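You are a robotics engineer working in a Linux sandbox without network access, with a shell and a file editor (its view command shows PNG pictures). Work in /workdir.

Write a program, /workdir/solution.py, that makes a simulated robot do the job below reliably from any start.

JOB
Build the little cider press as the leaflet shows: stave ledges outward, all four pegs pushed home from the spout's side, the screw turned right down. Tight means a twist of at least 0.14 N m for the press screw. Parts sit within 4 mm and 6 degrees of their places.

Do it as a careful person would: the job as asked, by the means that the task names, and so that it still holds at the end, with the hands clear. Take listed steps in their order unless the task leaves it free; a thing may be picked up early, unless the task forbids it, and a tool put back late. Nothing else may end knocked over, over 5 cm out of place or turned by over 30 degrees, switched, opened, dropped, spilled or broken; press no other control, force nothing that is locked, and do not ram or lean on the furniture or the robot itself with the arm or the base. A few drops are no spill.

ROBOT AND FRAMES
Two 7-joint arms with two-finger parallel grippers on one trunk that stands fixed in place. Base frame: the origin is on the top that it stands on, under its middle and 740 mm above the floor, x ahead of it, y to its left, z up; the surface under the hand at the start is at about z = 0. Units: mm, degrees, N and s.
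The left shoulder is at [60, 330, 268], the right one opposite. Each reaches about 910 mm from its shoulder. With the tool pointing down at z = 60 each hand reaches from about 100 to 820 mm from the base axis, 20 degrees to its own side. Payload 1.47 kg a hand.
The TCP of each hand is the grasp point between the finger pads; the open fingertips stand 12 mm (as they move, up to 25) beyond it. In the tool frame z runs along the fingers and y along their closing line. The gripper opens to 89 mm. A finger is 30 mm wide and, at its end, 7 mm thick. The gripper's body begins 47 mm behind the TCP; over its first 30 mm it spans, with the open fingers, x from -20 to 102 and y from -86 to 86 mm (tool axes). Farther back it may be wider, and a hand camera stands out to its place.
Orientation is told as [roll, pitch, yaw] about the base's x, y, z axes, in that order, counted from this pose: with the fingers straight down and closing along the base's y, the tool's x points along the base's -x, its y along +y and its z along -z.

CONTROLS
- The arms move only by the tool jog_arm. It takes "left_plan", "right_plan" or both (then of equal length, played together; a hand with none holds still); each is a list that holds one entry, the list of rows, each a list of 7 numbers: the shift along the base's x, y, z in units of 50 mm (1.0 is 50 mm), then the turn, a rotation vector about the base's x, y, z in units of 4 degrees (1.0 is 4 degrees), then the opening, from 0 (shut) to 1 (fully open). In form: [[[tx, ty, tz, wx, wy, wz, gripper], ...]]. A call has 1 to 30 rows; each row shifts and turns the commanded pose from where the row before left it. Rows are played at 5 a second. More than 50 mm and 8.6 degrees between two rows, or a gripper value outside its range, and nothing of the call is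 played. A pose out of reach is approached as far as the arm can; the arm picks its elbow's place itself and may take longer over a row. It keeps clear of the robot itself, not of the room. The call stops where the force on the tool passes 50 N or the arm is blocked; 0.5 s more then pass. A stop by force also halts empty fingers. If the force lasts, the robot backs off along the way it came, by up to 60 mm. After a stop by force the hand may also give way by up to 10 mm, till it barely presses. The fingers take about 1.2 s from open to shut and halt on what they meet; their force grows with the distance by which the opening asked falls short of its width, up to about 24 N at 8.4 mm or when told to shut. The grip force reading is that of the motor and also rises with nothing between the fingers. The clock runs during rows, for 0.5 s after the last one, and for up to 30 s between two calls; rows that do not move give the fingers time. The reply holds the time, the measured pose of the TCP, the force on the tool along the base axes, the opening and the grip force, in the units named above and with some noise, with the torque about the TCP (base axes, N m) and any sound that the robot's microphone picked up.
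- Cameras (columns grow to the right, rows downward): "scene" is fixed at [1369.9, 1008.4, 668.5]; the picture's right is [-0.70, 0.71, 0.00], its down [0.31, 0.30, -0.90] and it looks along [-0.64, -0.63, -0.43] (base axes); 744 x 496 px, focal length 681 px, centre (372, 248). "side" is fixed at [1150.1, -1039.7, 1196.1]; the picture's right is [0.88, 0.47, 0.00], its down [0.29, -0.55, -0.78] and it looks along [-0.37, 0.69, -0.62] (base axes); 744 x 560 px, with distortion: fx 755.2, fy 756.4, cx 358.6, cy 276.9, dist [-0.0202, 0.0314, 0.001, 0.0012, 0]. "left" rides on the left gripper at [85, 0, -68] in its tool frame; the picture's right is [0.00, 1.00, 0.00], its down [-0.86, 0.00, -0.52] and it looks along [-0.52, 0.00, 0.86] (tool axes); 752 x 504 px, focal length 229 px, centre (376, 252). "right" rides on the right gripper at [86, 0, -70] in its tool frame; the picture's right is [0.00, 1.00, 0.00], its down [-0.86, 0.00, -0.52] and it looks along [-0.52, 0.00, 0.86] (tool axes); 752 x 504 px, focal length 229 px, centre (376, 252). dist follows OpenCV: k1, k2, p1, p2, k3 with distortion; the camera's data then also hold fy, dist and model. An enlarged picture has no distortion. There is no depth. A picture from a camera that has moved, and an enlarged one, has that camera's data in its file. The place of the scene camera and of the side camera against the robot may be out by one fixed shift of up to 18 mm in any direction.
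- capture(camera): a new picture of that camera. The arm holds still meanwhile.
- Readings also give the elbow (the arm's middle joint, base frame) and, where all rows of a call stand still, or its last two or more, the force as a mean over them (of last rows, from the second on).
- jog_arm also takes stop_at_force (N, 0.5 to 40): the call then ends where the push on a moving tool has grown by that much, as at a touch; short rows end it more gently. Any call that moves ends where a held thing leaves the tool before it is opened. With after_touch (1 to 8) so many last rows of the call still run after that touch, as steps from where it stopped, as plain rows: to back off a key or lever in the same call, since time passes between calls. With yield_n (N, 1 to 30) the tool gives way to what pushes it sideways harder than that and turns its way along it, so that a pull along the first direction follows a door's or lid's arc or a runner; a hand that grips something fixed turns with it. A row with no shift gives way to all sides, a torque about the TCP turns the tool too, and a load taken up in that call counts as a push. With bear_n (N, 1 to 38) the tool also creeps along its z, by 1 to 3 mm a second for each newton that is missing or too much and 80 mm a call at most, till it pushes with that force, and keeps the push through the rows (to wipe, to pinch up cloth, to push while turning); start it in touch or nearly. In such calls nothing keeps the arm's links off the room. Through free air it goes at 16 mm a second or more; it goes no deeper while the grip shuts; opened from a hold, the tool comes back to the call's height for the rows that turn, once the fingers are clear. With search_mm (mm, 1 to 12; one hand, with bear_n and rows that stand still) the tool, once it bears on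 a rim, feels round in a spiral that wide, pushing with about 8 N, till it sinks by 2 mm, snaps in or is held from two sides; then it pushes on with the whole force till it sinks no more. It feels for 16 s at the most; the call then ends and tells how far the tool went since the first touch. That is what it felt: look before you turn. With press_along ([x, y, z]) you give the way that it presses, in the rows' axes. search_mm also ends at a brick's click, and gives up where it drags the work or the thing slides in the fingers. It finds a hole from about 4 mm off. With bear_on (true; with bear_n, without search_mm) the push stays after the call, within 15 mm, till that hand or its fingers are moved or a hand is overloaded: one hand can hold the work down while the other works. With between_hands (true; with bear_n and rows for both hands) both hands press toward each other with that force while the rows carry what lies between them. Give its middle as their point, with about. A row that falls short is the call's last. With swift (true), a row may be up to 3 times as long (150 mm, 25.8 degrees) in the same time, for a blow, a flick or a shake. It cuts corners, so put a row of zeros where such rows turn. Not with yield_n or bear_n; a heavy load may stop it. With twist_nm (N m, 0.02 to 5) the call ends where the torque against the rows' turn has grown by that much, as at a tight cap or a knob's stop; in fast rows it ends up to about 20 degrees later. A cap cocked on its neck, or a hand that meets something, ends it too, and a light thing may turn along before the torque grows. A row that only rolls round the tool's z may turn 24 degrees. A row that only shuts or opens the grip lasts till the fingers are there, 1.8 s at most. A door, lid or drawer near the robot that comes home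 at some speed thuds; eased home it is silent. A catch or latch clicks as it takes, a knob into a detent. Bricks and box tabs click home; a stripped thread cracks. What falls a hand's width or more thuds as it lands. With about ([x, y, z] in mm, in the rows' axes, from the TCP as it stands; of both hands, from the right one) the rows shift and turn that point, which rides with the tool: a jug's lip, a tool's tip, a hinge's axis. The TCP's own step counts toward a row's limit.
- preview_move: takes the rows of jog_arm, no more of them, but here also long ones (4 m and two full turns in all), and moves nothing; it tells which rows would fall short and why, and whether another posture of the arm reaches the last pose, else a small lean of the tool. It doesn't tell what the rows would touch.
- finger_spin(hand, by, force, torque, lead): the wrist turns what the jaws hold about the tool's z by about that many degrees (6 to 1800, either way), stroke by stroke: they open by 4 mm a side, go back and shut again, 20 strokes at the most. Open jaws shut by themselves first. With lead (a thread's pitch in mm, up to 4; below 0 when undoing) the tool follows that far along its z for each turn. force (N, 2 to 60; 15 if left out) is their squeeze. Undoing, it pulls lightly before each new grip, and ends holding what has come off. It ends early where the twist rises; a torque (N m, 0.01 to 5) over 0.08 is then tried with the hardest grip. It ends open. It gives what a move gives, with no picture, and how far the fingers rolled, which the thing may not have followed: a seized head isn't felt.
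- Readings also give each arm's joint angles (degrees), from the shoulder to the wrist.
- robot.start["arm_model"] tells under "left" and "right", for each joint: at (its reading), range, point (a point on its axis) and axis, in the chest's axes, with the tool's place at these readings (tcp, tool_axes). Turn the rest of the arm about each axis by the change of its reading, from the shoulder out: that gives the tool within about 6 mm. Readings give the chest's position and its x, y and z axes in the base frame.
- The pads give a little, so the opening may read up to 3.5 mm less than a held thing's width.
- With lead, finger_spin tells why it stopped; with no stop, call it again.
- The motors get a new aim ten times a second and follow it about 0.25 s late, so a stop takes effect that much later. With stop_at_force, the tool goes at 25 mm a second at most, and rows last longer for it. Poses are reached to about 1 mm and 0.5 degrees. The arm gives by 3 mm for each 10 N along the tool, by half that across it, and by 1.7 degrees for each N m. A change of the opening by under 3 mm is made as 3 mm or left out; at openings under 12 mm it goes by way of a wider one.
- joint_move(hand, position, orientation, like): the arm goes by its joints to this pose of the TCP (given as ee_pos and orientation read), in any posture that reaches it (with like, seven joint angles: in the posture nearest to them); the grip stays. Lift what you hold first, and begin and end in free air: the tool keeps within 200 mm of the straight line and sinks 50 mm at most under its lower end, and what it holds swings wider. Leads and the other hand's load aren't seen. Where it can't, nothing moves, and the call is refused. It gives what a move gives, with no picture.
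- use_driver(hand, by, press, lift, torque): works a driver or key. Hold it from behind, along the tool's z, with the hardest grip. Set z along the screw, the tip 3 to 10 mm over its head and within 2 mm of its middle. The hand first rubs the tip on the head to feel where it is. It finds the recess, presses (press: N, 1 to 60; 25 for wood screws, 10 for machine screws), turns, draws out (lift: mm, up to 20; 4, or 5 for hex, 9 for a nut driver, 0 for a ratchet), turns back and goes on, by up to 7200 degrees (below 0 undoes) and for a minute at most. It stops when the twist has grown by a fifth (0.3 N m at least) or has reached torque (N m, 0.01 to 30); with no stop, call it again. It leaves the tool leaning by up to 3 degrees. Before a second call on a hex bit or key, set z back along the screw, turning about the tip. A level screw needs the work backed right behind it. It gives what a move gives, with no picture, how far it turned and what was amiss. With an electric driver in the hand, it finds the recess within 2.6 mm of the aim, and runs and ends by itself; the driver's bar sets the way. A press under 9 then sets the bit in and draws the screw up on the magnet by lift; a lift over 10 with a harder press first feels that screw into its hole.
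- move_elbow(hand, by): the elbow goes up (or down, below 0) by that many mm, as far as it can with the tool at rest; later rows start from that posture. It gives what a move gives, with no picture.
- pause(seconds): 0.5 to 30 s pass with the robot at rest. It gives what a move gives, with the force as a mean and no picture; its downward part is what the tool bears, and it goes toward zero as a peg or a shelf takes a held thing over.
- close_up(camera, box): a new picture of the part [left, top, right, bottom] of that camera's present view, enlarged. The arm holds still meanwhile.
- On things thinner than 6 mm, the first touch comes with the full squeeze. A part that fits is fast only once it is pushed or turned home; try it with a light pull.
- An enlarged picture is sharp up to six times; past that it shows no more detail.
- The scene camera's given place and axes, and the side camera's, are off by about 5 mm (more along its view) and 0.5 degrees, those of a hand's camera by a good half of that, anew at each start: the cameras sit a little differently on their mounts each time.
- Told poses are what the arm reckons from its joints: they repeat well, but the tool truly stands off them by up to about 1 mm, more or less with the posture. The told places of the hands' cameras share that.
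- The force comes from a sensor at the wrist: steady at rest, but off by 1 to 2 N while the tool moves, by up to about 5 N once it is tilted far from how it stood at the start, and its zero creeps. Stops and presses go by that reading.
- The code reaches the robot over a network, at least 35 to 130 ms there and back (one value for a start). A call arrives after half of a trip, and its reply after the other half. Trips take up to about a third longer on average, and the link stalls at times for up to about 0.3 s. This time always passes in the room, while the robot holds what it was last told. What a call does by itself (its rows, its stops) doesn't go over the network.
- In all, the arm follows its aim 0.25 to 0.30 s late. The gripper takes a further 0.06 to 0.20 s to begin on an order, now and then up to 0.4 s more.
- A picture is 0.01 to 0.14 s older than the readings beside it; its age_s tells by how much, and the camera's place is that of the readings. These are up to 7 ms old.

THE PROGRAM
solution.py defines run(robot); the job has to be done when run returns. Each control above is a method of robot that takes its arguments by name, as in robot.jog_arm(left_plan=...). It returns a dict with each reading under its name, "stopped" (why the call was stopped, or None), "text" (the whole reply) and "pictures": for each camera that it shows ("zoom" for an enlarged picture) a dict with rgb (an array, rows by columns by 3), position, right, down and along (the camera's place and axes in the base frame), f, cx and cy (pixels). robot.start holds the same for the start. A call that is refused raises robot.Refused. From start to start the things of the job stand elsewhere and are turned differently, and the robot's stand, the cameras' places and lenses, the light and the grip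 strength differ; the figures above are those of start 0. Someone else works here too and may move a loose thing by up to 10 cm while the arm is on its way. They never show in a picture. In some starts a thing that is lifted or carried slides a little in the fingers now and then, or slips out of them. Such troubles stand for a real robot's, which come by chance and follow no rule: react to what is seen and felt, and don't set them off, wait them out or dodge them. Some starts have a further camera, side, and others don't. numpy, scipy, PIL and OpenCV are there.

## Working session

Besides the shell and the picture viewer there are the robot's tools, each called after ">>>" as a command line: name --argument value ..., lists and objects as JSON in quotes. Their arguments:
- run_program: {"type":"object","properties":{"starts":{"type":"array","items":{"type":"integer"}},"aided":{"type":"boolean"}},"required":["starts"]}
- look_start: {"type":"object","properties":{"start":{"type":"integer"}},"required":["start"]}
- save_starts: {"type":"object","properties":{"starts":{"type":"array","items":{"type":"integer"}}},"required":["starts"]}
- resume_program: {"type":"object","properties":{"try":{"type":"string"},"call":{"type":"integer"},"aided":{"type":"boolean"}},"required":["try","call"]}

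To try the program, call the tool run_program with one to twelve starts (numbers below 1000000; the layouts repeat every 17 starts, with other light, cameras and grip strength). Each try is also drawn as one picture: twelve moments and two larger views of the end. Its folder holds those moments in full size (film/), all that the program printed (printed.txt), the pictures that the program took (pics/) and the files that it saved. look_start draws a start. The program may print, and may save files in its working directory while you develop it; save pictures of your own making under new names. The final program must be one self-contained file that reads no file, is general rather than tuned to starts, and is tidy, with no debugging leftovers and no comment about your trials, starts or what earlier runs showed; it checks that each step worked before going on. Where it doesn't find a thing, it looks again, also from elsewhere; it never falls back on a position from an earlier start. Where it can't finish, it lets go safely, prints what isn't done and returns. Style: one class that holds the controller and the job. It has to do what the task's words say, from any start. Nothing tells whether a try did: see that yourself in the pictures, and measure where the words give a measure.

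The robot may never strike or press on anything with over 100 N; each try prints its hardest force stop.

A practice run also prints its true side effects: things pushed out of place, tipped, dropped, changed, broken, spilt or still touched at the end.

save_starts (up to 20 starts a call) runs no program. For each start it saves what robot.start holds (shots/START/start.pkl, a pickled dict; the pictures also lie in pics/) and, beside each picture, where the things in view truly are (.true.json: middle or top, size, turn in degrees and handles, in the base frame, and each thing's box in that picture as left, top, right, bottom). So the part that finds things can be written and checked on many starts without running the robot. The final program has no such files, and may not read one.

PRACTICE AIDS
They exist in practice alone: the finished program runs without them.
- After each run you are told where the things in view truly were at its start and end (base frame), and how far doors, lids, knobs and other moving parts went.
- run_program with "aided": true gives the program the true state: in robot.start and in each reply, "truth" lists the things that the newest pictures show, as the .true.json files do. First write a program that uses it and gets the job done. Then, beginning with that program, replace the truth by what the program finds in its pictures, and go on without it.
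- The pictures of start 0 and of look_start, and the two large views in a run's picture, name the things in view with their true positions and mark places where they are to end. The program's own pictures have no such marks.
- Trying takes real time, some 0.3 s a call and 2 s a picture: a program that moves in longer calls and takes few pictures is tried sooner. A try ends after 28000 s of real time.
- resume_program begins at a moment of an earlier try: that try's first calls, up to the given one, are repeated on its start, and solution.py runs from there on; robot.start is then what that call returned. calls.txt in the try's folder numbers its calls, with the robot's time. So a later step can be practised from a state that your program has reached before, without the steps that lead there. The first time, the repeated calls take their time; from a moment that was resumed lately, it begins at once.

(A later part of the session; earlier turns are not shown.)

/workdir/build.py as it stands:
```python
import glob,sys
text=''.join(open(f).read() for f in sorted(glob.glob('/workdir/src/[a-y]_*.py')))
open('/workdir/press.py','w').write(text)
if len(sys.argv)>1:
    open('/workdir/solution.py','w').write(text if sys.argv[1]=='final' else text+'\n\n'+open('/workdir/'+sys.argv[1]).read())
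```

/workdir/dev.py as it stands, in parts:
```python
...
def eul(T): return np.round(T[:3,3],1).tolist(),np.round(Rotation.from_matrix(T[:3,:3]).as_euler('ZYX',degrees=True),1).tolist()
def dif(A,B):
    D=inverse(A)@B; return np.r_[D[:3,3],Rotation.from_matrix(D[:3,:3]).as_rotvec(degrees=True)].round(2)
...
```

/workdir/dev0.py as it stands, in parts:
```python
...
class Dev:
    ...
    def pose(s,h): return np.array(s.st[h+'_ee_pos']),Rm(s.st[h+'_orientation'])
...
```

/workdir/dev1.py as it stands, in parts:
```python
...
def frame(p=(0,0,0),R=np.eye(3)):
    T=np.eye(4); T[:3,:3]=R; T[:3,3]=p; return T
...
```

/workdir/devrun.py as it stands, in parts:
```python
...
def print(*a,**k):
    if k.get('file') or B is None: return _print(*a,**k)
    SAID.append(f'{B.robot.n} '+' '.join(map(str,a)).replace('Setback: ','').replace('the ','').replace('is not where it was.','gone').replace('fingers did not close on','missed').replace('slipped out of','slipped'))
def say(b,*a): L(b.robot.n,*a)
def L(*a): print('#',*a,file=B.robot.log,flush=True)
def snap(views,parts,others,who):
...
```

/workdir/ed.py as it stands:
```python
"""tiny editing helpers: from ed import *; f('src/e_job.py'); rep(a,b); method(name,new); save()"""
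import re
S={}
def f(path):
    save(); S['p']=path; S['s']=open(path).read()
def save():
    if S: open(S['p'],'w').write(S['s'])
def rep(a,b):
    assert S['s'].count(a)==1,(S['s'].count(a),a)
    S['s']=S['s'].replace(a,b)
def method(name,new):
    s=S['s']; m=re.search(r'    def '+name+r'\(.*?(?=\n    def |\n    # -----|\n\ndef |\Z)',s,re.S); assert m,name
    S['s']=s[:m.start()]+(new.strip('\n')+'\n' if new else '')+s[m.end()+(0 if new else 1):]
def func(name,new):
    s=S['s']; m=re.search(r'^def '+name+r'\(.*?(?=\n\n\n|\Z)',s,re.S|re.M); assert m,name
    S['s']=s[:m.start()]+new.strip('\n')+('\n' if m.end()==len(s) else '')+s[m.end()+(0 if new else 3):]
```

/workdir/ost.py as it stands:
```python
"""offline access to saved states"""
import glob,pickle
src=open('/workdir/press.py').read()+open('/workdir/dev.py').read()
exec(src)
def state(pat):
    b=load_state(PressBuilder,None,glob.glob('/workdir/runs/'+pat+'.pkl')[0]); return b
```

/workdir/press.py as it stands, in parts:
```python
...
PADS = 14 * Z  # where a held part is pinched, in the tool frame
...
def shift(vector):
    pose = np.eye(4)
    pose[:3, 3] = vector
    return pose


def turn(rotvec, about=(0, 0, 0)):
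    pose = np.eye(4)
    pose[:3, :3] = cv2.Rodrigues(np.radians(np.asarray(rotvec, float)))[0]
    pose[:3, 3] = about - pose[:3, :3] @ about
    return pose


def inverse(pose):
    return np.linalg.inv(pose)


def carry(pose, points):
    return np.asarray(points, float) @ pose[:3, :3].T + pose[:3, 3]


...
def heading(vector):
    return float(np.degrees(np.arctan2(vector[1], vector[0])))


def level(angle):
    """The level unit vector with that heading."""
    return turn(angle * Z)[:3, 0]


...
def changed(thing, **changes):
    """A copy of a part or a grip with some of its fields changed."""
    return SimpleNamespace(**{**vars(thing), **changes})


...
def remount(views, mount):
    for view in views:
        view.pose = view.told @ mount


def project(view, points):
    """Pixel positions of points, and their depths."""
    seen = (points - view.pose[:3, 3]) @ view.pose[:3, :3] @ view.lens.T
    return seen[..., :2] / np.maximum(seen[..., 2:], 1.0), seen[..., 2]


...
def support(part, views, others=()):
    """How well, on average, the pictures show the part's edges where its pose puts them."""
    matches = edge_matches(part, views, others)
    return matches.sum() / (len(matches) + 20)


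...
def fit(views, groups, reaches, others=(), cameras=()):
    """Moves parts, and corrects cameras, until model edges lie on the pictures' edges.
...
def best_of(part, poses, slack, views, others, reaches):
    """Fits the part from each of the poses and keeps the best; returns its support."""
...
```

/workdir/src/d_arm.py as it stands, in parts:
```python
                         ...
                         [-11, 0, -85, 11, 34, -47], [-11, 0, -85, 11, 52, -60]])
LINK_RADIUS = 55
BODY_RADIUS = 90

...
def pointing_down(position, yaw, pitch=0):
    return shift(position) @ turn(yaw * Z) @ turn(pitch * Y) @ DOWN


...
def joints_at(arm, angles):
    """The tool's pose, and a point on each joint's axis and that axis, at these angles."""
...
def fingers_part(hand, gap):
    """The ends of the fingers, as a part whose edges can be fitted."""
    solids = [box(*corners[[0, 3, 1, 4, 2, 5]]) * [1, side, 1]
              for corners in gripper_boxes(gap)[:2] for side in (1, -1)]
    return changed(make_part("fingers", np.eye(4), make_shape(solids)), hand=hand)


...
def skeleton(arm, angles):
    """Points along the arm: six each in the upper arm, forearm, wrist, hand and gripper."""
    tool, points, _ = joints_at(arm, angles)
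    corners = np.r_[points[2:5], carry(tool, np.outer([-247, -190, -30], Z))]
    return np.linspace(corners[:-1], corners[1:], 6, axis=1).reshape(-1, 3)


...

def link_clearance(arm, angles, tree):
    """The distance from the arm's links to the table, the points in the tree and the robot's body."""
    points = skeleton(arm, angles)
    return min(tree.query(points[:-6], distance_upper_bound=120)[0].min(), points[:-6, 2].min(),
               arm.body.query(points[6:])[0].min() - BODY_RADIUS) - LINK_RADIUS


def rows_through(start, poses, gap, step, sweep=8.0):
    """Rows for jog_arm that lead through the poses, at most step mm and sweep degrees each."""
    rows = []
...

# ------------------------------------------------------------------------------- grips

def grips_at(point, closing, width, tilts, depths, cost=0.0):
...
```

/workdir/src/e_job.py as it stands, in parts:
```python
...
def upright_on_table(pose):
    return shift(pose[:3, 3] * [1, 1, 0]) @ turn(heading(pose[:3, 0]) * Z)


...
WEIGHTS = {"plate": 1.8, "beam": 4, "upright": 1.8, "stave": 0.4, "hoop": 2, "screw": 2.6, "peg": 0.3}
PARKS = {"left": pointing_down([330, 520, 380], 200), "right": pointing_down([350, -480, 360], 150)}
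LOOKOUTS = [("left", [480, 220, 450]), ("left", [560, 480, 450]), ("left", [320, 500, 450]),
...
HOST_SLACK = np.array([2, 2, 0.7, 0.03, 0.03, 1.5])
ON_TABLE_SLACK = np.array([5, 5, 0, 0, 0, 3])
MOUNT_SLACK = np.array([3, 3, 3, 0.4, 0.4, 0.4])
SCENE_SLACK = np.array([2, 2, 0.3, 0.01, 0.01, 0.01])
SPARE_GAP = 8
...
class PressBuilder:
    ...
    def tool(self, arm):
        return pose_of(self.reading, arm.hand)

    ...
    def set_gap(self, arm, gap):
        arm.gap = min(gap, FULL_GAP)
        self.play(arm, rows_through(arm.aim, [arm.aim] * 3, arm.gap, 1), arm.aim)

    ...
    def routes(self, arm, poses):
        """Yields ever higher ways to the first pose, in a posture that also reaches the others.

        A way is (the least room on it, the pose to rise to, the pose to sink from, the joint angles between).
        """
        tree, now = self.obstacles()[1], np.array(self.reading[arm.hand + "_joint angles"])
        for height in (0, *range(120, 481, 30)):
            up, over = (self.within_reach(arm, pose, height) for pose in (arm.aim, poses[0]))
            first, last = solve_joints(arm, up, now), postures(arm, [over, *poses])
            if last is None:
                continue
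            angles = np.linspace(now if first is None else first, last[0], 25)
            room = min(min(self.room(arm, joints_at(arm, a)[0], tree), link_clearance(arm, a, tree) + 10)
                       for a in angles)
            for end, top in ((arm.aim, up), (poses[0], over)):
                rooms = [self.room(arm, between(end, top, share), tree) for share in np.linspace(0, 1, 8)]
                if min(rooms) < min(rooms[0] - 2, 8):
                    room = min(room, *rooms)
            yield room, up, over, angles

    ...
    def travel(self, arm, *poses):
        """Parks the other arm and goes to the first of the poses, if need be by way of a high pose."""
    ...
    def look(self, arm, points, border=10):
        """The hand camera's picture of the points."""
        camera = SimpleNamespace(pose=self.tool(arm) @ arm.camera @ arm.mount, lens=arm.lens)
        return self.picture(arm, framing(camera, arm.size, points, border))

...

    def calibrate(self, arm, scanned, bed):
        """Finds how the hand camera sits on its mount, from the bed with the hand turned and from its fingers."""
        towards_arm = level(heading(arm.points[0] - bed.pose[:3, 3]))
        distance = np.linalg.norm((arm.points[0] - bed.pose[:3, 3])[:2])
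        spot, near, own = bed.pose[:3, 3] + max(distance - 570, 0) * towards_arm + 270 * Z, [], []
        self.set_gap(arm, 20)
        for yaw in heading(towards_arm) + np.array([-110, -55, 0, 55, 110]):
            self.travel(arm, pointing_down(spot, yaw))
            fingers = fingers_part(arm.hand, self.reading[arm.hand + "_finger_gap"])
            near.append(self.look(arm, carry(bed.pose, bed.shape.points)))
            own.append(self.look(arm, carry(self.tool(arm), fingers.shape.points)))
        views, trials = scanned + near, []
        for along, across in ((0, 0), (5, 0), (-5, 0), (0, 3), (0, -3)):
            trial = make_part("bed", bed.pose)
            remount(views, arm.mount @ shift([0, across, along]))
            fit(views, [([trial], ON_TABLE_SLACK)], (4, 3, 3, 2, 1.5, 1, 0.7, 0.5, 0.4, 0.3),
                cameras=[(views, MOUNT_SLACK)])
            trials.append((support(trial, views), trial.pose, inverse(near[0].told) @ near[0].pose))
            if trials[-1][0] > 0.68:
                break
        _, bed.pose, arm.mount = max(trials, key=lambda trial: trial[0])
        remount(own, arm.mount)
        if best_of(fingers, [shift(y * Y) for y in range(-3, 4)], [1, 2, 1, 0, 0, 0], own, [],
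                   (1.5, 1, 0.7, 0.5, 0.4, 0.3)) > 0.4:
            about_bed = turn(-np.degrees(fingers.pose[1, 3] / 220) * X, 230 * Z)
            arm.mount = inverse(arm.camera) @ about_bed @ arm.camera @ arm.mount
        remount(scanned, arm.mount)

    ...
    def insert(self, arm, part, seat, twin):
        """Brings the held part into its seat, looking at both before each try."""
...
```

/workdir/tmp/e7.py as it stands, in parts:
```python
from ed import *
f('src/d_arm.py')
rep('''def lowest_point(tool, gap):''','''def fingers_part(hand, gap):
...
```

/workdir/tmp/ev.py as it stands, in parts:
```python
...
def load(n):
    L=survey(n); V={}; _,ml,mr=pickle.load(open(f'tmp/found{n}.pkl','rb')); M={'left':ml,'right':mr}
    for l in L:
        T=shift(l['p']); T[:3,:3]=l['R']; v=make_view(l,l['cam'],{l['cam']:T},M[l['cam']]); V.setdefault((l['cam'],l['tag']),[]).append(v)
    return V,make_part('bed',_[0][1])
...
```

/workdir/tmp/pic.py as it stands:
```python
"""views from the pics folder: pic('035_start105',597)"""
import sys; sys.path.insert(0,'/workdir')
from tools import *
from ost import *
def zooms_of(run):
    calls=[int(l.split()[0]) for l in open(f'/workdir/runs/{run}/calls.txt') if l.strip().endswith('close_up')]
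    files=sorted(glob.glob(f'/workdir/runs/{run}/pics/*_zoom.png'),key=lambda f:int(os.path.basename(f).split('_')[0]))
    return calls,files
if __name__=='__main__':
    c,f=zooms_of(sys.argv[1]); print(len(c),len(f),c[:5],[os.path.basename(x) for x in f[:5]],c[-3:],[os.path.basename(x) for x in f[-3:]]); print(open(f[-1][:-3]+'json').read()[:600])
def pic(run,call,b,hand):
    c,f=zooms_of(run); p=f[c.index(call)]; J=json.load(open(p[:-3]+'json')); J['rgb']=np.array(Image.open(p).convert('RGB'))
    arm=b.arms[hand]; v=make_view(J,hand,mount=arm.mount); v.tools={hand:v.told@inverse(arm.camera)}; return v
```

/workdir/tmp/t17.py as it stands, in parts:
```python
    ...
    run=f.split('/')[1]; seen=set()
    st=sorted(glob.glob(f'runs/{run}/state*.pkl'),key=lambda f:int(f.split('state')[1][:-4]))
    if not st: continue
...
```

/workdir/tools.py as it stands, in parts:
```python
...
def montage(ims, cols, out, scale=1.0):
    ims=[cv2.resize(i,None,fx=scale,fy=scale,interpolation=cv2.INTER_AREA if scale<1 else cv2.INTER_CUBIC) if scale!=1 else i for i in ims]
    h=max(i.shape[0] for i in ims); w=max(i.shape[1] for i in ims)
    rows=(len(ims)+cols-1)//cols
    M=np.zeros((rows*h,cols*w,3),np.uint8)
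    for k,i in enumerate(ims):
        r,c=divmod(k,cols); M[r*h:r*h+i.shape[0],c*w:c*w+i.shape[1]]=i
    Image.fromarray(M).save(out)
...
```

View /workdir/tmp/m1.png

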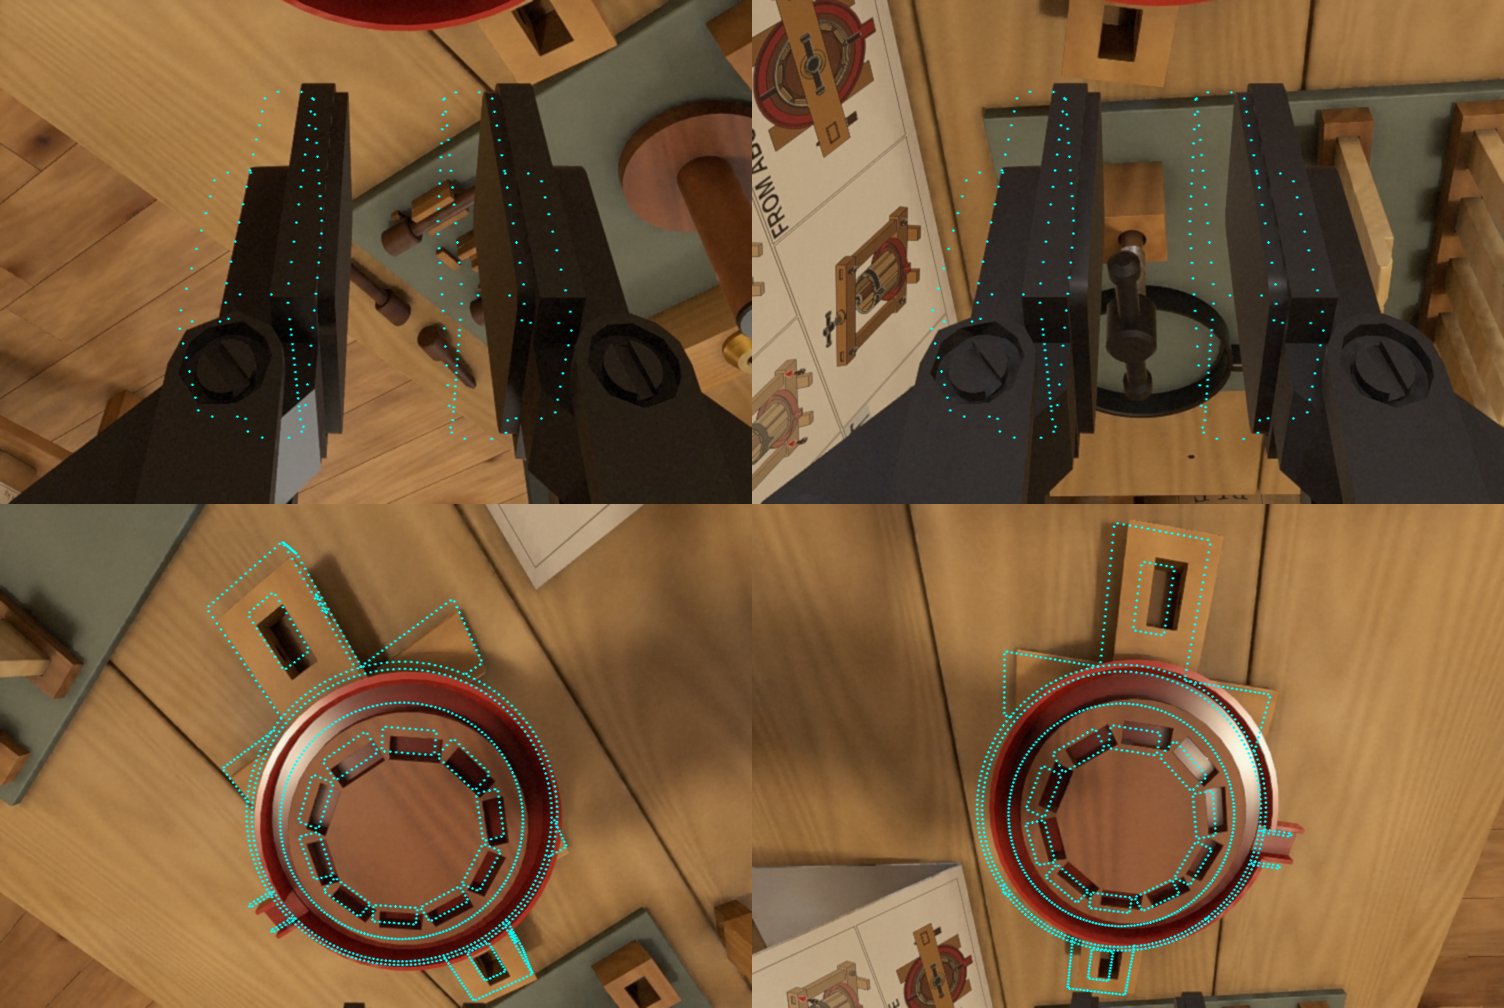

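```bash
cd /workdir && cat > tmp/e1.py <<'E'
from ed import *
f('src/e_job.py')
method('calibrate','''    def calibrate(self, arm, scanned, bed):
        """Looks at the bed and the fingers with the hand turned, and finds how the camera sits on its mount."""
        towards_arm = level(heading(arm.points[0] - bed.pose[:3, 3]))
        distance = np.linalg.norm((arm.points[0] - bed.pose[:3, 3])[:2])
        spot, near, own = bed.pose[:3, 3] + max(distance - 570, 0) * towards_arm + 270 * Z, [], []
        self.set_gap(arm, 20)
        for yaw in heading(towards_arm) + np.array([-110, -55, 0, 55, 110]):
            self.travel(arm, pointing_down(spot, yaw))
            fingers = fingers_part(arm.hand, self.reading[arm.hand + "_finger_gap"])
            near.append(self.look(arm, carry(bed.pose, bed.shape.points), 20))
            own.append(self.look(arm, carry(self.tool(arm), fingers.shape.points), 15))
        mount_on_fingers(arm, fingers, own)
        if scanned:
            bed.pose = upright_on_table(scanned[0].told @ arm.mount @ inverse(scanned[0].pose) @ bed.pose)
        if mount_on_bed(arm, bed, scanned + near) < 0.6:
            raise RuntimeError(f"the {arm.hand} camera could not be calibrated")
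        centre_on_fingers(arm, fingers, own)
        remount(scanned, arm.mount)
''')
rep('''ON_TABLE_SLACK = np.array([5, 5, 0, 0, 0, 3])
MOUNT_SLACK = np.array([3, 3, 3, 0.4, 0.4, 0.4])
''','')
rep('''"right": pointing_down([350, -480, 360], 150)}''','''"right": pointing_down([360, -430, 360], 150)}''')
save()
f('src/d_arm.py')
rep('''# ------------------------------------------------------------------------------- grips
''','''# ------------------------------------------------------------ the hand cameras' mounts

def move_camera(arm, motion):
    """Corrects the mount by a motion in the tool frame."""
    arm.mount = inverse(arm.camera) @ motion @ arm.camera @ arm.mount


def mount_on_fingers(arm, fingers, views):
    """Shifts the camera so that the fingers show where they are."""
    poses = [shift([k, y, k]) for k in range(-6, 7, 3) for y in range(-10, 11, 2)]
    if best_of(fingers, poses, [4, 4, 4, 0, 0, 0], views[::2], [], (3, 2, 1.5, 1, 0.7, 0.5)) > 0.55:
        move_camera(arm, inverse(fingers.pose))


def mount_on_bed(arm, bed, views):
    """Fits the mount and the bed's place together; returns the bed's support."""
    trials = []
    for offset in (0 * Z, 5 * Z, -5 * Z, 4 * X, -4 * X, 4 * Y, -4 * Y):
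        trial = changed(bed)
        remount(views, arm.mount @ shift(offset))
        fit(views, [([trial], [5, 5, 0, 0, 0, 3])], (4, 3, 3, 2, 1.5, 1, 0.7, 0.5, 0.4, 0.3),
            cameras=[(views, [3, 3, 3, 0.4, 0.4, 0.4])])
        trials.append((support(trial, views), trial.pose, inverse(views[0].told) @ views[0].pose))
        if trials[-1][0] > 0.68:
            break
    seen, bed.pose, arm.mount = max(trials, key=lambda trial: trial[0])
    return seen


def centre_on_fingers(arm, fingers, views, bed_distance=230):
    """Swings the camera about where it saw the bed, until the fingers show to either side of the tool's axis."""
    remount(views, arm.mount)
    if best_of(fingers, [shift(y * Y) for y in range(-3, 4)], [1, 2, 1, 0, 0, 0], views, [],
               (1.5, 1, 0.7, 0.5, 0.4, 0.3)) > 0.6:
        move_camera(arm, turn(-np.degrees(fingers.pose[1, 3] / (bed_distance - PADS[2])) * X, bed_distance * Z))


# ------------------------------------------------------------------------------- grips
''')
rep('''LINK_RADIUS = 55
''','''# The housing beside the shoulder, as balls: offset along the joint's axis, offset up the arm, radius.
SHOULDER_BALLS = np.array([[50, 0, 60], [55, 45, 64], [48, 90, 74], [25, 135, 74]])
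LINK_RADIUS = 55
''')
func('link_clearance','''def link_clearance(arm, angles, tree):
    """The distance from the arm's links to the table, the points in the tree and the robot's body."""
    _, joints, axes = joints_at(arm, angles)
    balls = joints[1] + np.sign(arm.axes[0, 2]) * SHOULDER_BALLS[:, :2] @ axes[1:3]
    if (tree.query(balls, distance_upper_bound=80)[0] < SHOULDER_BALLS[:, 2]).any():
        return -LINK_RADIUS
    points = skeleton(arm, angles)
    return min(tree.query(points[:-6], distance_upper_bound=120)[0].min(), points[:-6, 2].min(),
               arm.body.query(points[6:])[0].min() - BODY_RADIUS) - LINK_RADIUS''')
save()
E
./p tmp/e1.py && ./p build.py && cat > tmp/t15.py <<'E'
import sys; sys.path.insert(0,'tmp')
from pic import *
import tools
rng=np.random.default_rng(int(sys.argv[1]))
for run in sys.argv[2:]:
    st=sorted(glob.glob(f'runs/{run}/state*.pkl'),key=lambda f:int(f.split('state')[1][:-4]))[0]
    c,f=zooms_of(run); 
    cams=[json.load(open(x[:-3]+'json')) for x in f[:45]]
    for hand,idx in (('left',5),('right',25)):
      for pert in (0,1):
        b=state(st[5:-4]); arm=b.arms[hand]; old=arm.mount; arm.mount=np.eye(4) if not pert else old@shift(rng.normal(size=3)*[4.5,4.5,6])@turn(rng.normal(size=3)*.35)
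        m0=arm.mount
        own=[pic(run,k,b,hand) for k in c[idx+1:idx+10:2]]; near=[pic(run,k,b,hand) for k in c[idx:idx+10:2]]
        sc=[pic(run,k,b,hand) for k in c[:5]] if hand=='left' else []
        bed=changed(b.parts[0])
        if sc: bed.pose=upright_on_table(sc[0].pose@inverse(sc[0].told@old)@bed.pose)
        F=fingers_part(hand,20.1); t=time.time()
        mount_on_fingers(arm,F,own); m1=arm.mount; s1=support(F,own[::2]); t=time.time()-t
        if sc: bed.pose=upright_on_table(sc[0].told@arm.mount@inverse(sc[0].pose)@bed.pose)
        s=mount_on_bed(arm,bed,sc+near); centre_on_fingers(arm,F,own)
        print(run[-3:],hand[0],dif(old,m0)[:3].round(),'f',round(s1,2),dif(arm.mount,m1)[:3].round(1),'bed',round(s,2),'F',F.pose[:3,3].round(1),'vs old',dif(old,arm.mount)[:3].round(1),round(t),flush=True)
E
nproc; (./p tmp/t15.py 1 037_start137 037_start136 037_start141 > tmp/o1.txt 2>&1 &); (./p tmp/t15.py 2 037_start142 037_start146 037_start147 > tmp/o2.txt 2>&1 &) ; ./p tmp/t15.py 3 037_start148 037_start149 037_start150 037_start152 > tmp/o3.txt 2>&1; cat tmp/o[123].txt | sed 's/  */ /g'
```

```text
2
Traceback (most recent call last):
 File "/workdir/tmp/t15.py", line 18, in <module>
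 mount_on_fingers(arm,F,own); m1=arm.mount; s1=support(F,own[::2]); t=time.time()-t
 ~~~~~~~~~~~~~~~~^^^^^^^^^^^
 File "<string>", line 980, in mount_on_fingers
 File "<string>", line 19, in best_of
 File "<string>", line 6, in L
AttributeError: 'NoneType' object has no attribute 'robot'
Traceback (most recent call last):
 File "/workdir/tmp/t15.py", line 18, in <module>
 mount_on_fingers(arm,F,own); m1=arm.mount; s1=support(F,own[::2]); t=time.time()-t
 ~~~~~~~~~~~~~~~~^^^^^^^^^^^
 File "<string>", line 980, in mount_on_fingers
 File "<string>", line 19, in best_of
 File "<string>", line 6, in L
AttributeError: 'NoneType' object has no attribute 'robot'
```

```bash
cd /workdir && sed -i "s/^def L(\*a): print/def L(\*a): B and print/" devrun.py; (./p tmp/t15.py 1 037_start137 037_start136 037_start141 037_start142 037_start146 > tmp/o1.txt 2>&1 &) ; ./p tmp/t15.py 3 037_start147 037_start148 037_start149 037_start150 037_start152 > tmp/o2.txt 2>&1; sleep 10; cat tmp/o[12].txt | sed 's/  */ /g'
```

```text
137 l [3. 5. 3.] f 0.72 [-0.2 -0.6 3.2] bed 0.78 F [ 1. 0.6 -2. ] vs old [-1.9 3.5 0.4] 3
137 l [2. 4. 2.] f 0.69 [-0.7 -2.6 3.8] bed 0.77 F [ 1.1 0.8 -2. ] vs old [-2. 3.4 0.4] 3
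137 r [-1. -1. 3.] f 0.76 [-0. -0.6 2.1] bed 0.8 F [ 0.6 -0.3 -1.4] vs old [ 0. 0. -0.] 3
137 r [-2. 3. 2.] f 0.76 [-0.2 -0.4 2.1] bed 0.8 F [ 0.6 -0.3 -1.5] vs old [0.3 0. 0. ] 3
136 l [-1. -3. -8.] f 0.69 [ 0.3 -0.7 1.7] bed 0.78 F [ 0.5 -0.4 -2. ] vs old [0. 0. 0.] 3
136 l [-3. -1. -3.] f 0.72 [-0.1 -0.6 2.6] bed 0.78 F [ 0.5 -0.4 -2.1] vs old [0. 0. 0.] 3
136 r [ 1. -1. -2.] f 0.76 [-0.2 -0.1 -0. ] bed 0.81 F [-0. 0.2 0. ] vs old [-0.1 0. 0. ] 3
136 r [-4. -1. 0.] f 0.74 [-0.6 -0.3 0.4] bed 0.81 F [-0. 0.2 0. ] vs old [-0. -0. 0.] 3
141 l [-1. 1. -2.] f 0.73 [ 0.5 -0.3 1.6] bed 0.79 F [ 0.6 0.9 -1. ] vs old [-0. -0. 0.] 3
141 l [-12. -8. -1.] f 0.62 [-0.2 -0.2 -1.1] bed 0.79 F [ 0.6 0.9 -1. ] vs old [ 0. -0. 0.] 3
141 r [-0. 1. 5.] f 0.73 [-0.1 -0.9 3.4] bed 0.77 F [ 0.9 0.2 -2.4] vs old [ 0. -0. -0.] 3
141 r [10. -5. -2.] f 0.72 [-0.4 0.6 2.8] bed 0.77 F [ 0.9 0.2 -2.4] vs old [0.1 0. 0. ] 3
142 l [ 1. -3. -5.] f 0.73 [0.2 0.4 2.4] bed 0.77 F [ 1.5 0.4 -1.7] vs old [0. 0. 0.] 3
142 l [-2. -7. 1.] f 0.72 [ 0.6 -0.2 3.1] bed 0.77 F [ 1.5 0.4 -1.7] vs old [-0. 0. -0.] 3
142 r [-1. -2. 1.] f 0.74 [-0.2 -1.4 0.9] bed 0.8 F [-0.4 0.1 -0.7] vs old [0.1 0. 0. ] 3
142 r [-0. -4. -1.] f 0.74 [ 0. -0.7 0.4] bed 0.8 F [-0.4 0.1 -0.7] vs old [-0.1 0. 0. ] 3
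146 l [ 0. -1. 5.] f 0.75 [ 0.2 -0.5 0.3] bed 0.79 F [-0.4 -0. -0.7] vs old [ 0. -0. 0.] 3
146 l [3. 4. 2.] f 0.74 [-0.6 -1.3 0.6] bed 0.79 F [-0.4 -0. -0.7] vs old [ 0. -0. -0.] 3
146 r [ 0. 0. -0.] f 0.73 [ 0.3 -0.4 3.1] bed 0.76 F [ 1. 0.5 -2.3] vs old [-0. 0. 0.] 3
146 r [ 4. -5. 5.] f 0.72 [ 0.6 -0.5 3.2] bed 0.76 F [ 1. 0.6 -2.3] vs old [0.2 0. 0. ] 3
147 l [-1. -0. -1.] f 0.71 [-0.7 -2. 2. ] bed 0.72 F [-0.4 -1. -1.2] vs old [ 0. -0. 0.] 3
147 l [ 9. -12. 3.] f 0.71 [ 0.2 -1.6 1.7] bed 0.72 F [-0.4 -1. -1.2] vs old [0.1 0. 0. ] 3
147 r [ 4. -1. -5.] f 0.7 [ 0.3 -0.4 -0.2] bed 0.79 F [-0.3 -0. -0. ] vs old [-0.2 0. 0. ] 3
147 r [-9. -1. -5.] f 0.69 [ 0.2 1.9 -0.9] bed 0.79 F [-0.3 -0. -0.1] vs old [-0.4 0.1 0. ] 3
148 l [3. 1. 3.] f 0.72 [ 0.4 -0.8 2.3] bed 0.73 F [ 0.4 0.1 -1.7] vs old [-0. -0. 0.] 3
148 l [-1. -3. -6.] f 0.71 [-0.4 -0.7 1.7] bed 0.73 F [ 0.5 0.1 -1.7] vs old [-0. -0. -0.] 3
148 r [-1. 3. -5.] f 0.75 [-0. 0.3 2.4] bed 0.8 F [ 1.1 0.2 -2.1] vs old [-0. -0. 0.] 3
148 r [ 4. -1. 0.] f 0.75 [-0. 0.6 2.5] bed 0.8 F [ 1. 0.2 -2.1] vs old [-0.4 -0. 0. ] 3
149 l [-1. 1. 3.] f 0.71 [ 0.1 -0.4 1.7] bed 0.75 F [ 0.1 0.6 -1.6] vs old [-0. -0. -0.] 3
149 l [-1. 2. 12.] f 0.55 [-1.3 2.5 11.3] bed 0.55 F [-0.4 -2.7 -1.5] vs old [ 0.5 -0.1 0.3] 3
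149 r [ 1. -4. 2.] f 0.71 [-0.1 -0.8 3.1] bed 0.75 F [ 0.6 -0.5 -2.3] vs old [0. 0. 0.] 3
149 r [-4. -1. 5.] f 0.71 [-0.2 -0.7 3.1] bed 0.75 F [ 0.6 -0.4 -2.2] vs old [0.3 0. 0. ] 3
150 l [-1. 0. 1.] f 0.74 [-0.6 0.4 0.5] bed 0.77 F [ 0.2 -0.2 -0.4] vs old [ 0. 0. -0.] 3
150 l [-13. 5. -6.] f 0.48 [-2.2 -0.6 -7.3] bed 0.51 F [ 0.2 -2.4 0. ] vs old [-10.5 5.2 1.6] 3
150 r [-0. 1. 4.] f 0.75 [-0.2 -0.3 2.2] bed 0.8 F [ 0.8 -0.4 -1.6] vs old [-0. -0. -0.] 3
150 r [-2. -5. 0.] f 0.75 [-0.6 -0.2 2. ] bed 0.8 F [ 0.8 -0.4 -1.6] vs old [-0.2 -0. -0. ] 3
152 l [1. 1. 9.] f 0.73 [-0.3 -1.8 3. ] bed 0.75 F [ 0.4 -0.4 -2. ] vs old [0. 0. 0.] 3
152 l [ 1. 5. -1.] f 0.73 [-0.3 -1.6 2.8] bed 0.75 F [ 0.4 -0.4 -2. ] vs old [0. 0. 0.] 3
152 r [-3. 0. 5.] f 0.75 [-0.2 0.1 3.9] bed 0.79 F [ 1.4 -0.3 -2.2] vs old [0. 0. 0.] 3
152 r [-1. -4. 1.] f 0.75 [-0.4 -2.1 4.5] bed 0.79 F [ 1.5 -0.3 -2.3] vs old [ 0. -0. -0.] 3
```

```bash
cd /workdir && cat > tmp/e1.py <<'E'
from ed import *
f('src/d_arm.py')
func('mount_on_fingers','''def mount_on_fingers(arm, fingers, views):
    """Shifts the camera so that the fingers show where they are."""
    for farther in (0, -5, 5):
        poses = [shift([k - farther, y, k + farther]) for k in range(-9, 10, 3) for y in range(-14, 15, 2)]
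        if best_of(fingers, poses, [4, 4, 4, 0, 0, 0], views[::2], [], (3, 2, 1.5, 1, 0.7, 0.5)) > 0.62:
            return move_camera(arm, inverse(fingers.pose))''')
save()
f('src/e_job.py')
rep('''            raise RuntimeError(f"the {arm.hand} camera could''','''            arm.mount = np.eye(4)
            raise RuntimeError(f"the {arm.hand} camera could''')
save()
E
./p tmp/e1.py && ./p build.py; ./lg 037_start147 488 545 190 | cut -c1-230 | grep -v "^[0-9]* . [0-9.]* \[.*343\|12.[0-9],-\?1[78]" | head -70
```

```text
488 l 810.8 [493.7,113.0,219.9] [0.1,45.0,92.2] F [0.02,0.83,0.16] T [-0.06,-0.05,-0.01] g 39.3 
# fit sits upright [ 0.5 0.15 -0.77 -0.2 0.05 -0.43] s0.66/0.72
# sits True short 0.4
#state 490 ['hoop']
# inspect peg ([656.2,494.7,13.5],[106.9,82.3,0.0]) left grip ([-21.8,-0.0,-21.3],[0.0,75.0,0.0]) 16
491 l 815.7 [493.0,112.7,240.1] [0.0,45.0,92.2] F [0.0,0.69,0.33] T [-0.01,-0.04,-0.01] g 24.4 
492 joint l 818.1 [612.6,484.6,240.1] [0.0,-22.5,107.0] F [-0.1,-0.9,-0.6] T [0.16,0.02,0.0] g 24.4 
493 l 820.3 [612.6,484.0,124.6] [0.0,-22.6,106.9] F [0.03,-0.88,-0.59] T [0.18,0.02,0.0] g 24.4 
495 l 822.3 [669.3,452.6,78.7] [0.0,-22.6,106.9] F [0.24,-1.02,-0.49] T [0.16,0.03,-0.01] g 24.4 
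# fit inspect peg [-0.65 -5.49 -1. -1.41 0.28 0.44] s0.52/0.46
# EXC the peg is not where it was
#state 496 ['hoop']
# 507 survey_again [656. 511. 16.] new [('peg',([663.7,497.4,5.1],[-50.5,87.7,-154.1]),(0.67))] missing {} 18
#state 507 ['hoop']
# inspect peg ([663.7,497.4,5.1],[-76.4,87.9,180.0]) left grip ([-21.8,-0.0,-21.3],[0.0,75.0,0.0]) 16
508 joint l 840.9 [615.2,506.9,113.9] [0.1,-12.7,103.5] F [-0.1,-0.7,-0.3] T [0.1,0.01,0.0] g 24.4 
509 l 842.1 [615.1,507.1,113.9] [0.0,-12.7,103.7] F [-0.04,-0.6,-0.26] T [0.09,0.03,0.0] g 24.4 
511 l 844.1 [671.5,466.5,76.4] [0.0,-12.8,103.7] F [0.13,-0.56,-0.45] T [0.08,0.0,-0.01] g 24.4 
# fit inspect peg [-3.82 0.75 0.36 0.49 2.72 -0. ] s0.69/0.66
513 l 845.6 [668.8,471.0,77.6] [-0.3,-10.3,103.4] F [-0.13,-0.58,-0.22] T [0.11,0.0,0.0] g 24.4 
514 l 848.6 [666.8,479.7,32.6] [-0.3,-10.3,103.3] F [-0.19,-0.6,-0.26] T [0.09,0.0,0.0] g 24.4 
515 l 850.5 [666.9,479.7,32.7] [0.2,-10.2,103.3] F [-0.25,-0.47,-0.24] T [0.07,-0.02,0.0] g 15.5 
516 l 852.3 [666.5,479.1,40.6] [0.2,-10.2,103.3] F [-0.16,-0.47,-0.32] T [0.08,0.0,-0.01] g 15.5 
517 l 855.2 [667.3,478.8,77.8] [0.2,-10.2,103.2] F [-0.13,-0.48,-0.4] T [0.06,0.01,-0.01] g 15.5 
# put peg left cost 3.0 [14]
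518 l 857.4 [666.6,478.7,211.4] [-0.1,-10.2,103.2] F [-0.26,-0.6,0.49] T [0.09,0.0,0.0] g 0.0 ['row 5: the held thing left the tool; the commanded pose is now the measured one']
# EXC the peg slipped out of the left hand
519 l 859.3 [666.6,478.7,211.5] [0.0,-10.2,103.2] F [0.01,-0.63,-0.07] T [0.08,0.02,-0.01] g 30.0 ['heard: thud']
#state 519 ['hoop']
520 joint l 861.5 [528.2,461.3,343.4] [0.1,11.9,-179.6] F [0.0,-0.1,0.3] T [0.01,0.02,0.0] g 30.0 
# 530 survey_again [667. 479. 211.] new [] missing {'peg': 1} 21
# 541 survey_again [620. 480. 0.] new [] missing {'peg': 1} 21
```

```bash
cd /workdir && grep -c "slipped" runs/0[23]*/log.txt | grep -v ":0" | sed 's/runs.//; s/.log.txt//' | tr '\n' ' '; echo; ./lg 037_start150 516 562 190 | cut -c1-230 | grep -v "^[0-9]* . [0-9.]* \[.*12.[0-9],-\?1[78]" | head -40;  grep "^# [0-9]* survey_again\|EXC\|inspect peg" runs/037_start147/log.txt | tail -n +6 | cut -c1-170 | head -40
```

```text
026_start0:1 026_start2:1 029_start11:1 029_start13:2 029_start14:1 029_start15:1 029_start6:2 035_start113:1 037_start142:1 037_start147:1 037_start149:1 037_start150:1 
516 l 819.9 [591.0,433.3,133.5] [0.0,-17.9,-179.8] F [-0.17,-0.49,-0.03] T [0.07,-0.09,-0.04] g 24.4 
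518 l 821.7 [639.9,478.5,91.1] [-0.1,-17.9,-179.8] F [-0.02,-0.43,-0.08] T [0.05,-0.05,-0.03] g 24.4 
# fit inspect peg [1.23 0.47 0.98 0.43 2.8 0. ] s0.68/0.66
520 l 823.1 [634.0,478.0,87.1] [0.1,-15.4,179.7] F [0.03,-0.41,-0.35] T [0.08,-0.03,-0.04] g 24.4 
521 l 825.9 [622.0,478.0,43.7] [0.1,-15.4,179.7] F [0.03,-0.55,-0.53] T [0.07,-0.02,-0.03] g 24.4 
522 l 827.6 [621.9,478.1,43.7] [-0.3,-15.1,179.8] F [-0.28,0.04,-0.3] T [0.06,-0.03,-0.05] g 15.5 
523 l 829.4 [622.3,477.5,52.0] [-0.3,-15.1,179.8] F [-0.11,-0.53,-0.21] T [0.05,-0.03,-0.03] g 15.5 
524 l 832.0 [622.3,478.2,88.6] [-0.3,-15.1,179.8] F [-0.08,-0.56,-0.28] T [0.07,-0.03,-0.04] g 15.5 
# put peg left cost 2.1 [15]
525 l 833.8 [622.7,477.7,120.3] [0.0,-14.9,179.7] F [-0.3,-0.58,0.23] T [0.05,-0.07,-0.03] g 0.0 ['row 3: the held thing left the tool; the commanded pose is now the measured one']
# EXC the peg slipped out of the left hand
526 l 835.3 [622.6,477.7,120.2] [0.0,-14.9,179.7] F [-0.1,-0.49,-0.28] T [0.06,-0.03,-0.03] g 30.0 
#state 526 ['peg']
527 joint l 837.5 [484.7,459.7,343.6] [0.0,12.1,-180.0] F [0.2,-0.7,-0.4] T [0.07,-0.02,0.0] g 30.0 
# 537 survey_again [623. 478. 120.] new [('peg',([599.4,458.3,15.4],[-91.5,81.5,100.3]),(0.61))] missing {} 20
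#state 537 ['peg']
# 537 aside peg
# EXC the peg cannot be gripped
#state 537 ['peg']
538 joint l 851.1 [445.3,444.7,343.5] [0.0,12.1,180.0] F [-0.4,-0.6,0.0] T [0.06,-0.09,0.01] g 30.0 
# 548 survey_again [583. 462. 15.] new [('peg',([599.6,458.3,14.9],[22.5,88.4,-146.0]),(0.61))] missing {} 19
#state 548 ['peg']
# 548 aside peg
# EXC the peg cannot be gripped
#state 548 ['peg']
549 joint l 864.3 [445.2,444.2,343.9] [0.0,12.0,180.0] F [-0.1,-0.6,0.0] T [0.07,-0.06,0.0] g 30.0 
# 559 survey_again [583. 462. 14.] new [('peg',([599.4,458.5,15.7],[-87.3,88.7,104.1]),(0.61))] missing {} 35
#state 559 ['peg']
# 559 aside peg
# EXC the peg cannot be gripped
#state 559 ['peg']
560 joint l 884.7 [329.5,519.8,380.1] [0.0,0.1,-159.8] F [0.0,-0.5,-0.3] T [0.06,-0.04,-0.03] g 30.0 
561 l 885.9 [329.6,519.8,380.1] [-0.1,0.0,-159.9] F [-0.08,-0.52,-0.43] T [0.01,-0.06,-0.02] g 30.0 
#state 561 end
# inspect peg ([663.7, 497.4, 5.1], [-76.4, 87.9, 180.0]) left grip ([-21.8, -0.0, -21.3], [0.0, 75.0, 0.0]) 16
#  fit inspect peg [-3.82  0.75  0.36  0.49  2.72 -0.  ] s0.69/0.66
# EXC the peg slipped out of the left hand
# 530 survey_again [667. 479. 211.] new [] missing {'peg': 1} 21
# 541 survey_again [620. 480.   0.] new [] missing {'peg': 1} 21
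# 552 survey_again [540. 720.   0.] new [('peg', ([379.3, 404.8, 31.1], [88.5, 54.0, -171.3]), np.float64(0.39))] missing {} 25
# inspect peg ([599.4, 479.1, 19.5], [-177.2, 84.8, -0.0]) left grip ([-20.8, -0.0, -19.2], [0.0, 80.0, 0.0]) 16
#  fit inspect peg [-4.    1.02 -0.63  2.91  4.64  0.03] s0.64/0.63
# inspect peg ([599.7, 435.0, 20.6], [180.0, 87.8, 0.0]) left grip ([-21.8, -0.0, -21.3], [0.0, 75.0, 0.0]) 16
#  fit inspect peg [-2.79 -1.39  0.57  0.19  2.37  0.01] s0.67/0.68
# inspect peg ([379.3, 404.8, 31.1], [77.8, 54.5, 180.0]) right grip ([-19.1, -0.0, -15.5], [0.0, 90.0, 0.0]) 16
#  fit inspect peg [ 5.42 -0.75 -2.32 -2.13 -0.52 -3.18] s0.23/0.34
# EXC the peg is not where it was
# 667 survey_again [377. 396.  18.] new [('peg', ([285.5, 60.3, 24.9], [117.1, 75.7, 26.7]), np.float64(0.46))] missing {} 16
# inspect peg ([599.5, 393.1, 21.3], [179.2, 89.4, -0.0]) left grip ([-19.1, -0.0, -15.5], [0.0, 90.0, 0.0]) 16
#  fit inspect peg [-1.92 -0.98  0.85 -0.65  0.83 -0.  ] s0.66/0.67
# EXC the peg cannot be gripped
# 711 survey_again [286.  77.  29.] new [] missing {'peg': 1} 14
# 722 survey_again [330. -60.   0.] new [] missing {'peg': 1} 15
# 733 survey_again [330. 230.   0.] new [] missing {'peg': 1} 18
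# 744 survey_again [520. 220.   0.] new [('peg', ([584.4, 524.4, 14.9], [-114.0, 40.6, 12.6]), np.float64(0.45))] missing {} 18
# EXC the peg cannot be gripped
# 755 survey_again [577. 516.  28.] new [] missing {'peg': 1} 16
# 768 survey_again [ 520. -130.    0.] new [] missing {'peg': 1} 16
# 779 survey_again [700. 130.   0.] new [('peg', ([524.0, -170.3, 20.3], [-122.1, 84.4, 150.4]), np.float64(0.43))] missing {} 17
# inspect peg ([524.0, -170.3, 20.3], [-92.4, 85.1, -180.0]) left grip ([-19.1, -0.0, -15.5], [0.0, 90.0, 0.0]) 16
#  fit inspect peg [-4.37  1.47 -2.39  1.34  0.53 -0.  ] s0.46/0.45
# EXC the peg is not where it was
# 799 survey_again [ 524. -155.   23.] new [] missing {'peg': 1} 13
# 812 survey_again [380. 500.   0.] new [] missing {'peg': 1} 15
# 825 survey_again [ 450. -330.    0.] new [] missing {'peg': 1} 15
# 836 survey_again [ 700. -120.    0.] new [('peg', ([529.9, -71.6, 15.5], [82.8, 84.5, -8.7]), np.float64(0.41))] missing {} 13
# inspect peg ([529.9, -71.6, 15.5], [91.5, 84.5, 0.0]) left grip ([-19.1, -0.0, -15.5], [0.0, 90.0, 0.0]) 16
#  fit inspect peg [-0.52 -0.85  0.5  -2.91 -1.57 -0.03] s0.43/0.43
# EXC the peg is not where it was
# 854 survey_again [529. -54.  18.] new [] missing {'peg': 1} 16
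# 865 survey_again [620. 480.   0.] new [] missing {'peg': 1} 16
# 876 survey_again [280. 740.   0.] new [('peg', ([455.1, 802.3, 4.5], [79.4, 61.4, -100.3]), np.float64(0.42))] missing {} 15
# EXC the peg cannot be gripped
```

```bash
cd /workdir && cat > tmp/t15.py <<'E'
import sys; sys.path.insert(0,'tmp')
from pic import *
import tools
run='037_start150'
b=state(run+'/state537'); c,f=zooms_of(run)
P=[p for p in b.parts if p.name=='peg' and not p.seat]
for p in P: print(eul(p.pose),p.pose[:3,2].round(2))
ims=[]
for k in (529,540):
    k=min(x for x in c if x>=k); v=pic(run,k,b,'left'); u=project(v,np.array([599,458,15.]))[0].astype(int)
    im=(255*(v.image/255)**.7).astype(np.uint8); ims.append(cv2.resize(im[max(u[1]-90,0):u[1]+90,u[0]-120:u[0]+120],None,fx=3,fy=3,interpolation=cv2.INTER_CUBIC))
tools.montage(ims,2,'tmp/m1.png',1)
C=b.clutter; C=C[np.linalg.norm(C[:,:2]-[585,458],axis=1)<60]; print(len(C),np.percentile(C[:,2],[10,50,90,99]))
E
./p tmp/t15.py
```

```text
([602.1, 393.8, 20.2], [-160.6, 86.1, 20.0]) [-1.    0.01  0.06]
([603.7, 435.4, 20.3], [-137.6, 85.0, 44.1]) [-1.    0.03  0.06]
229 [13.47 21.39 25.03 25.03]
```

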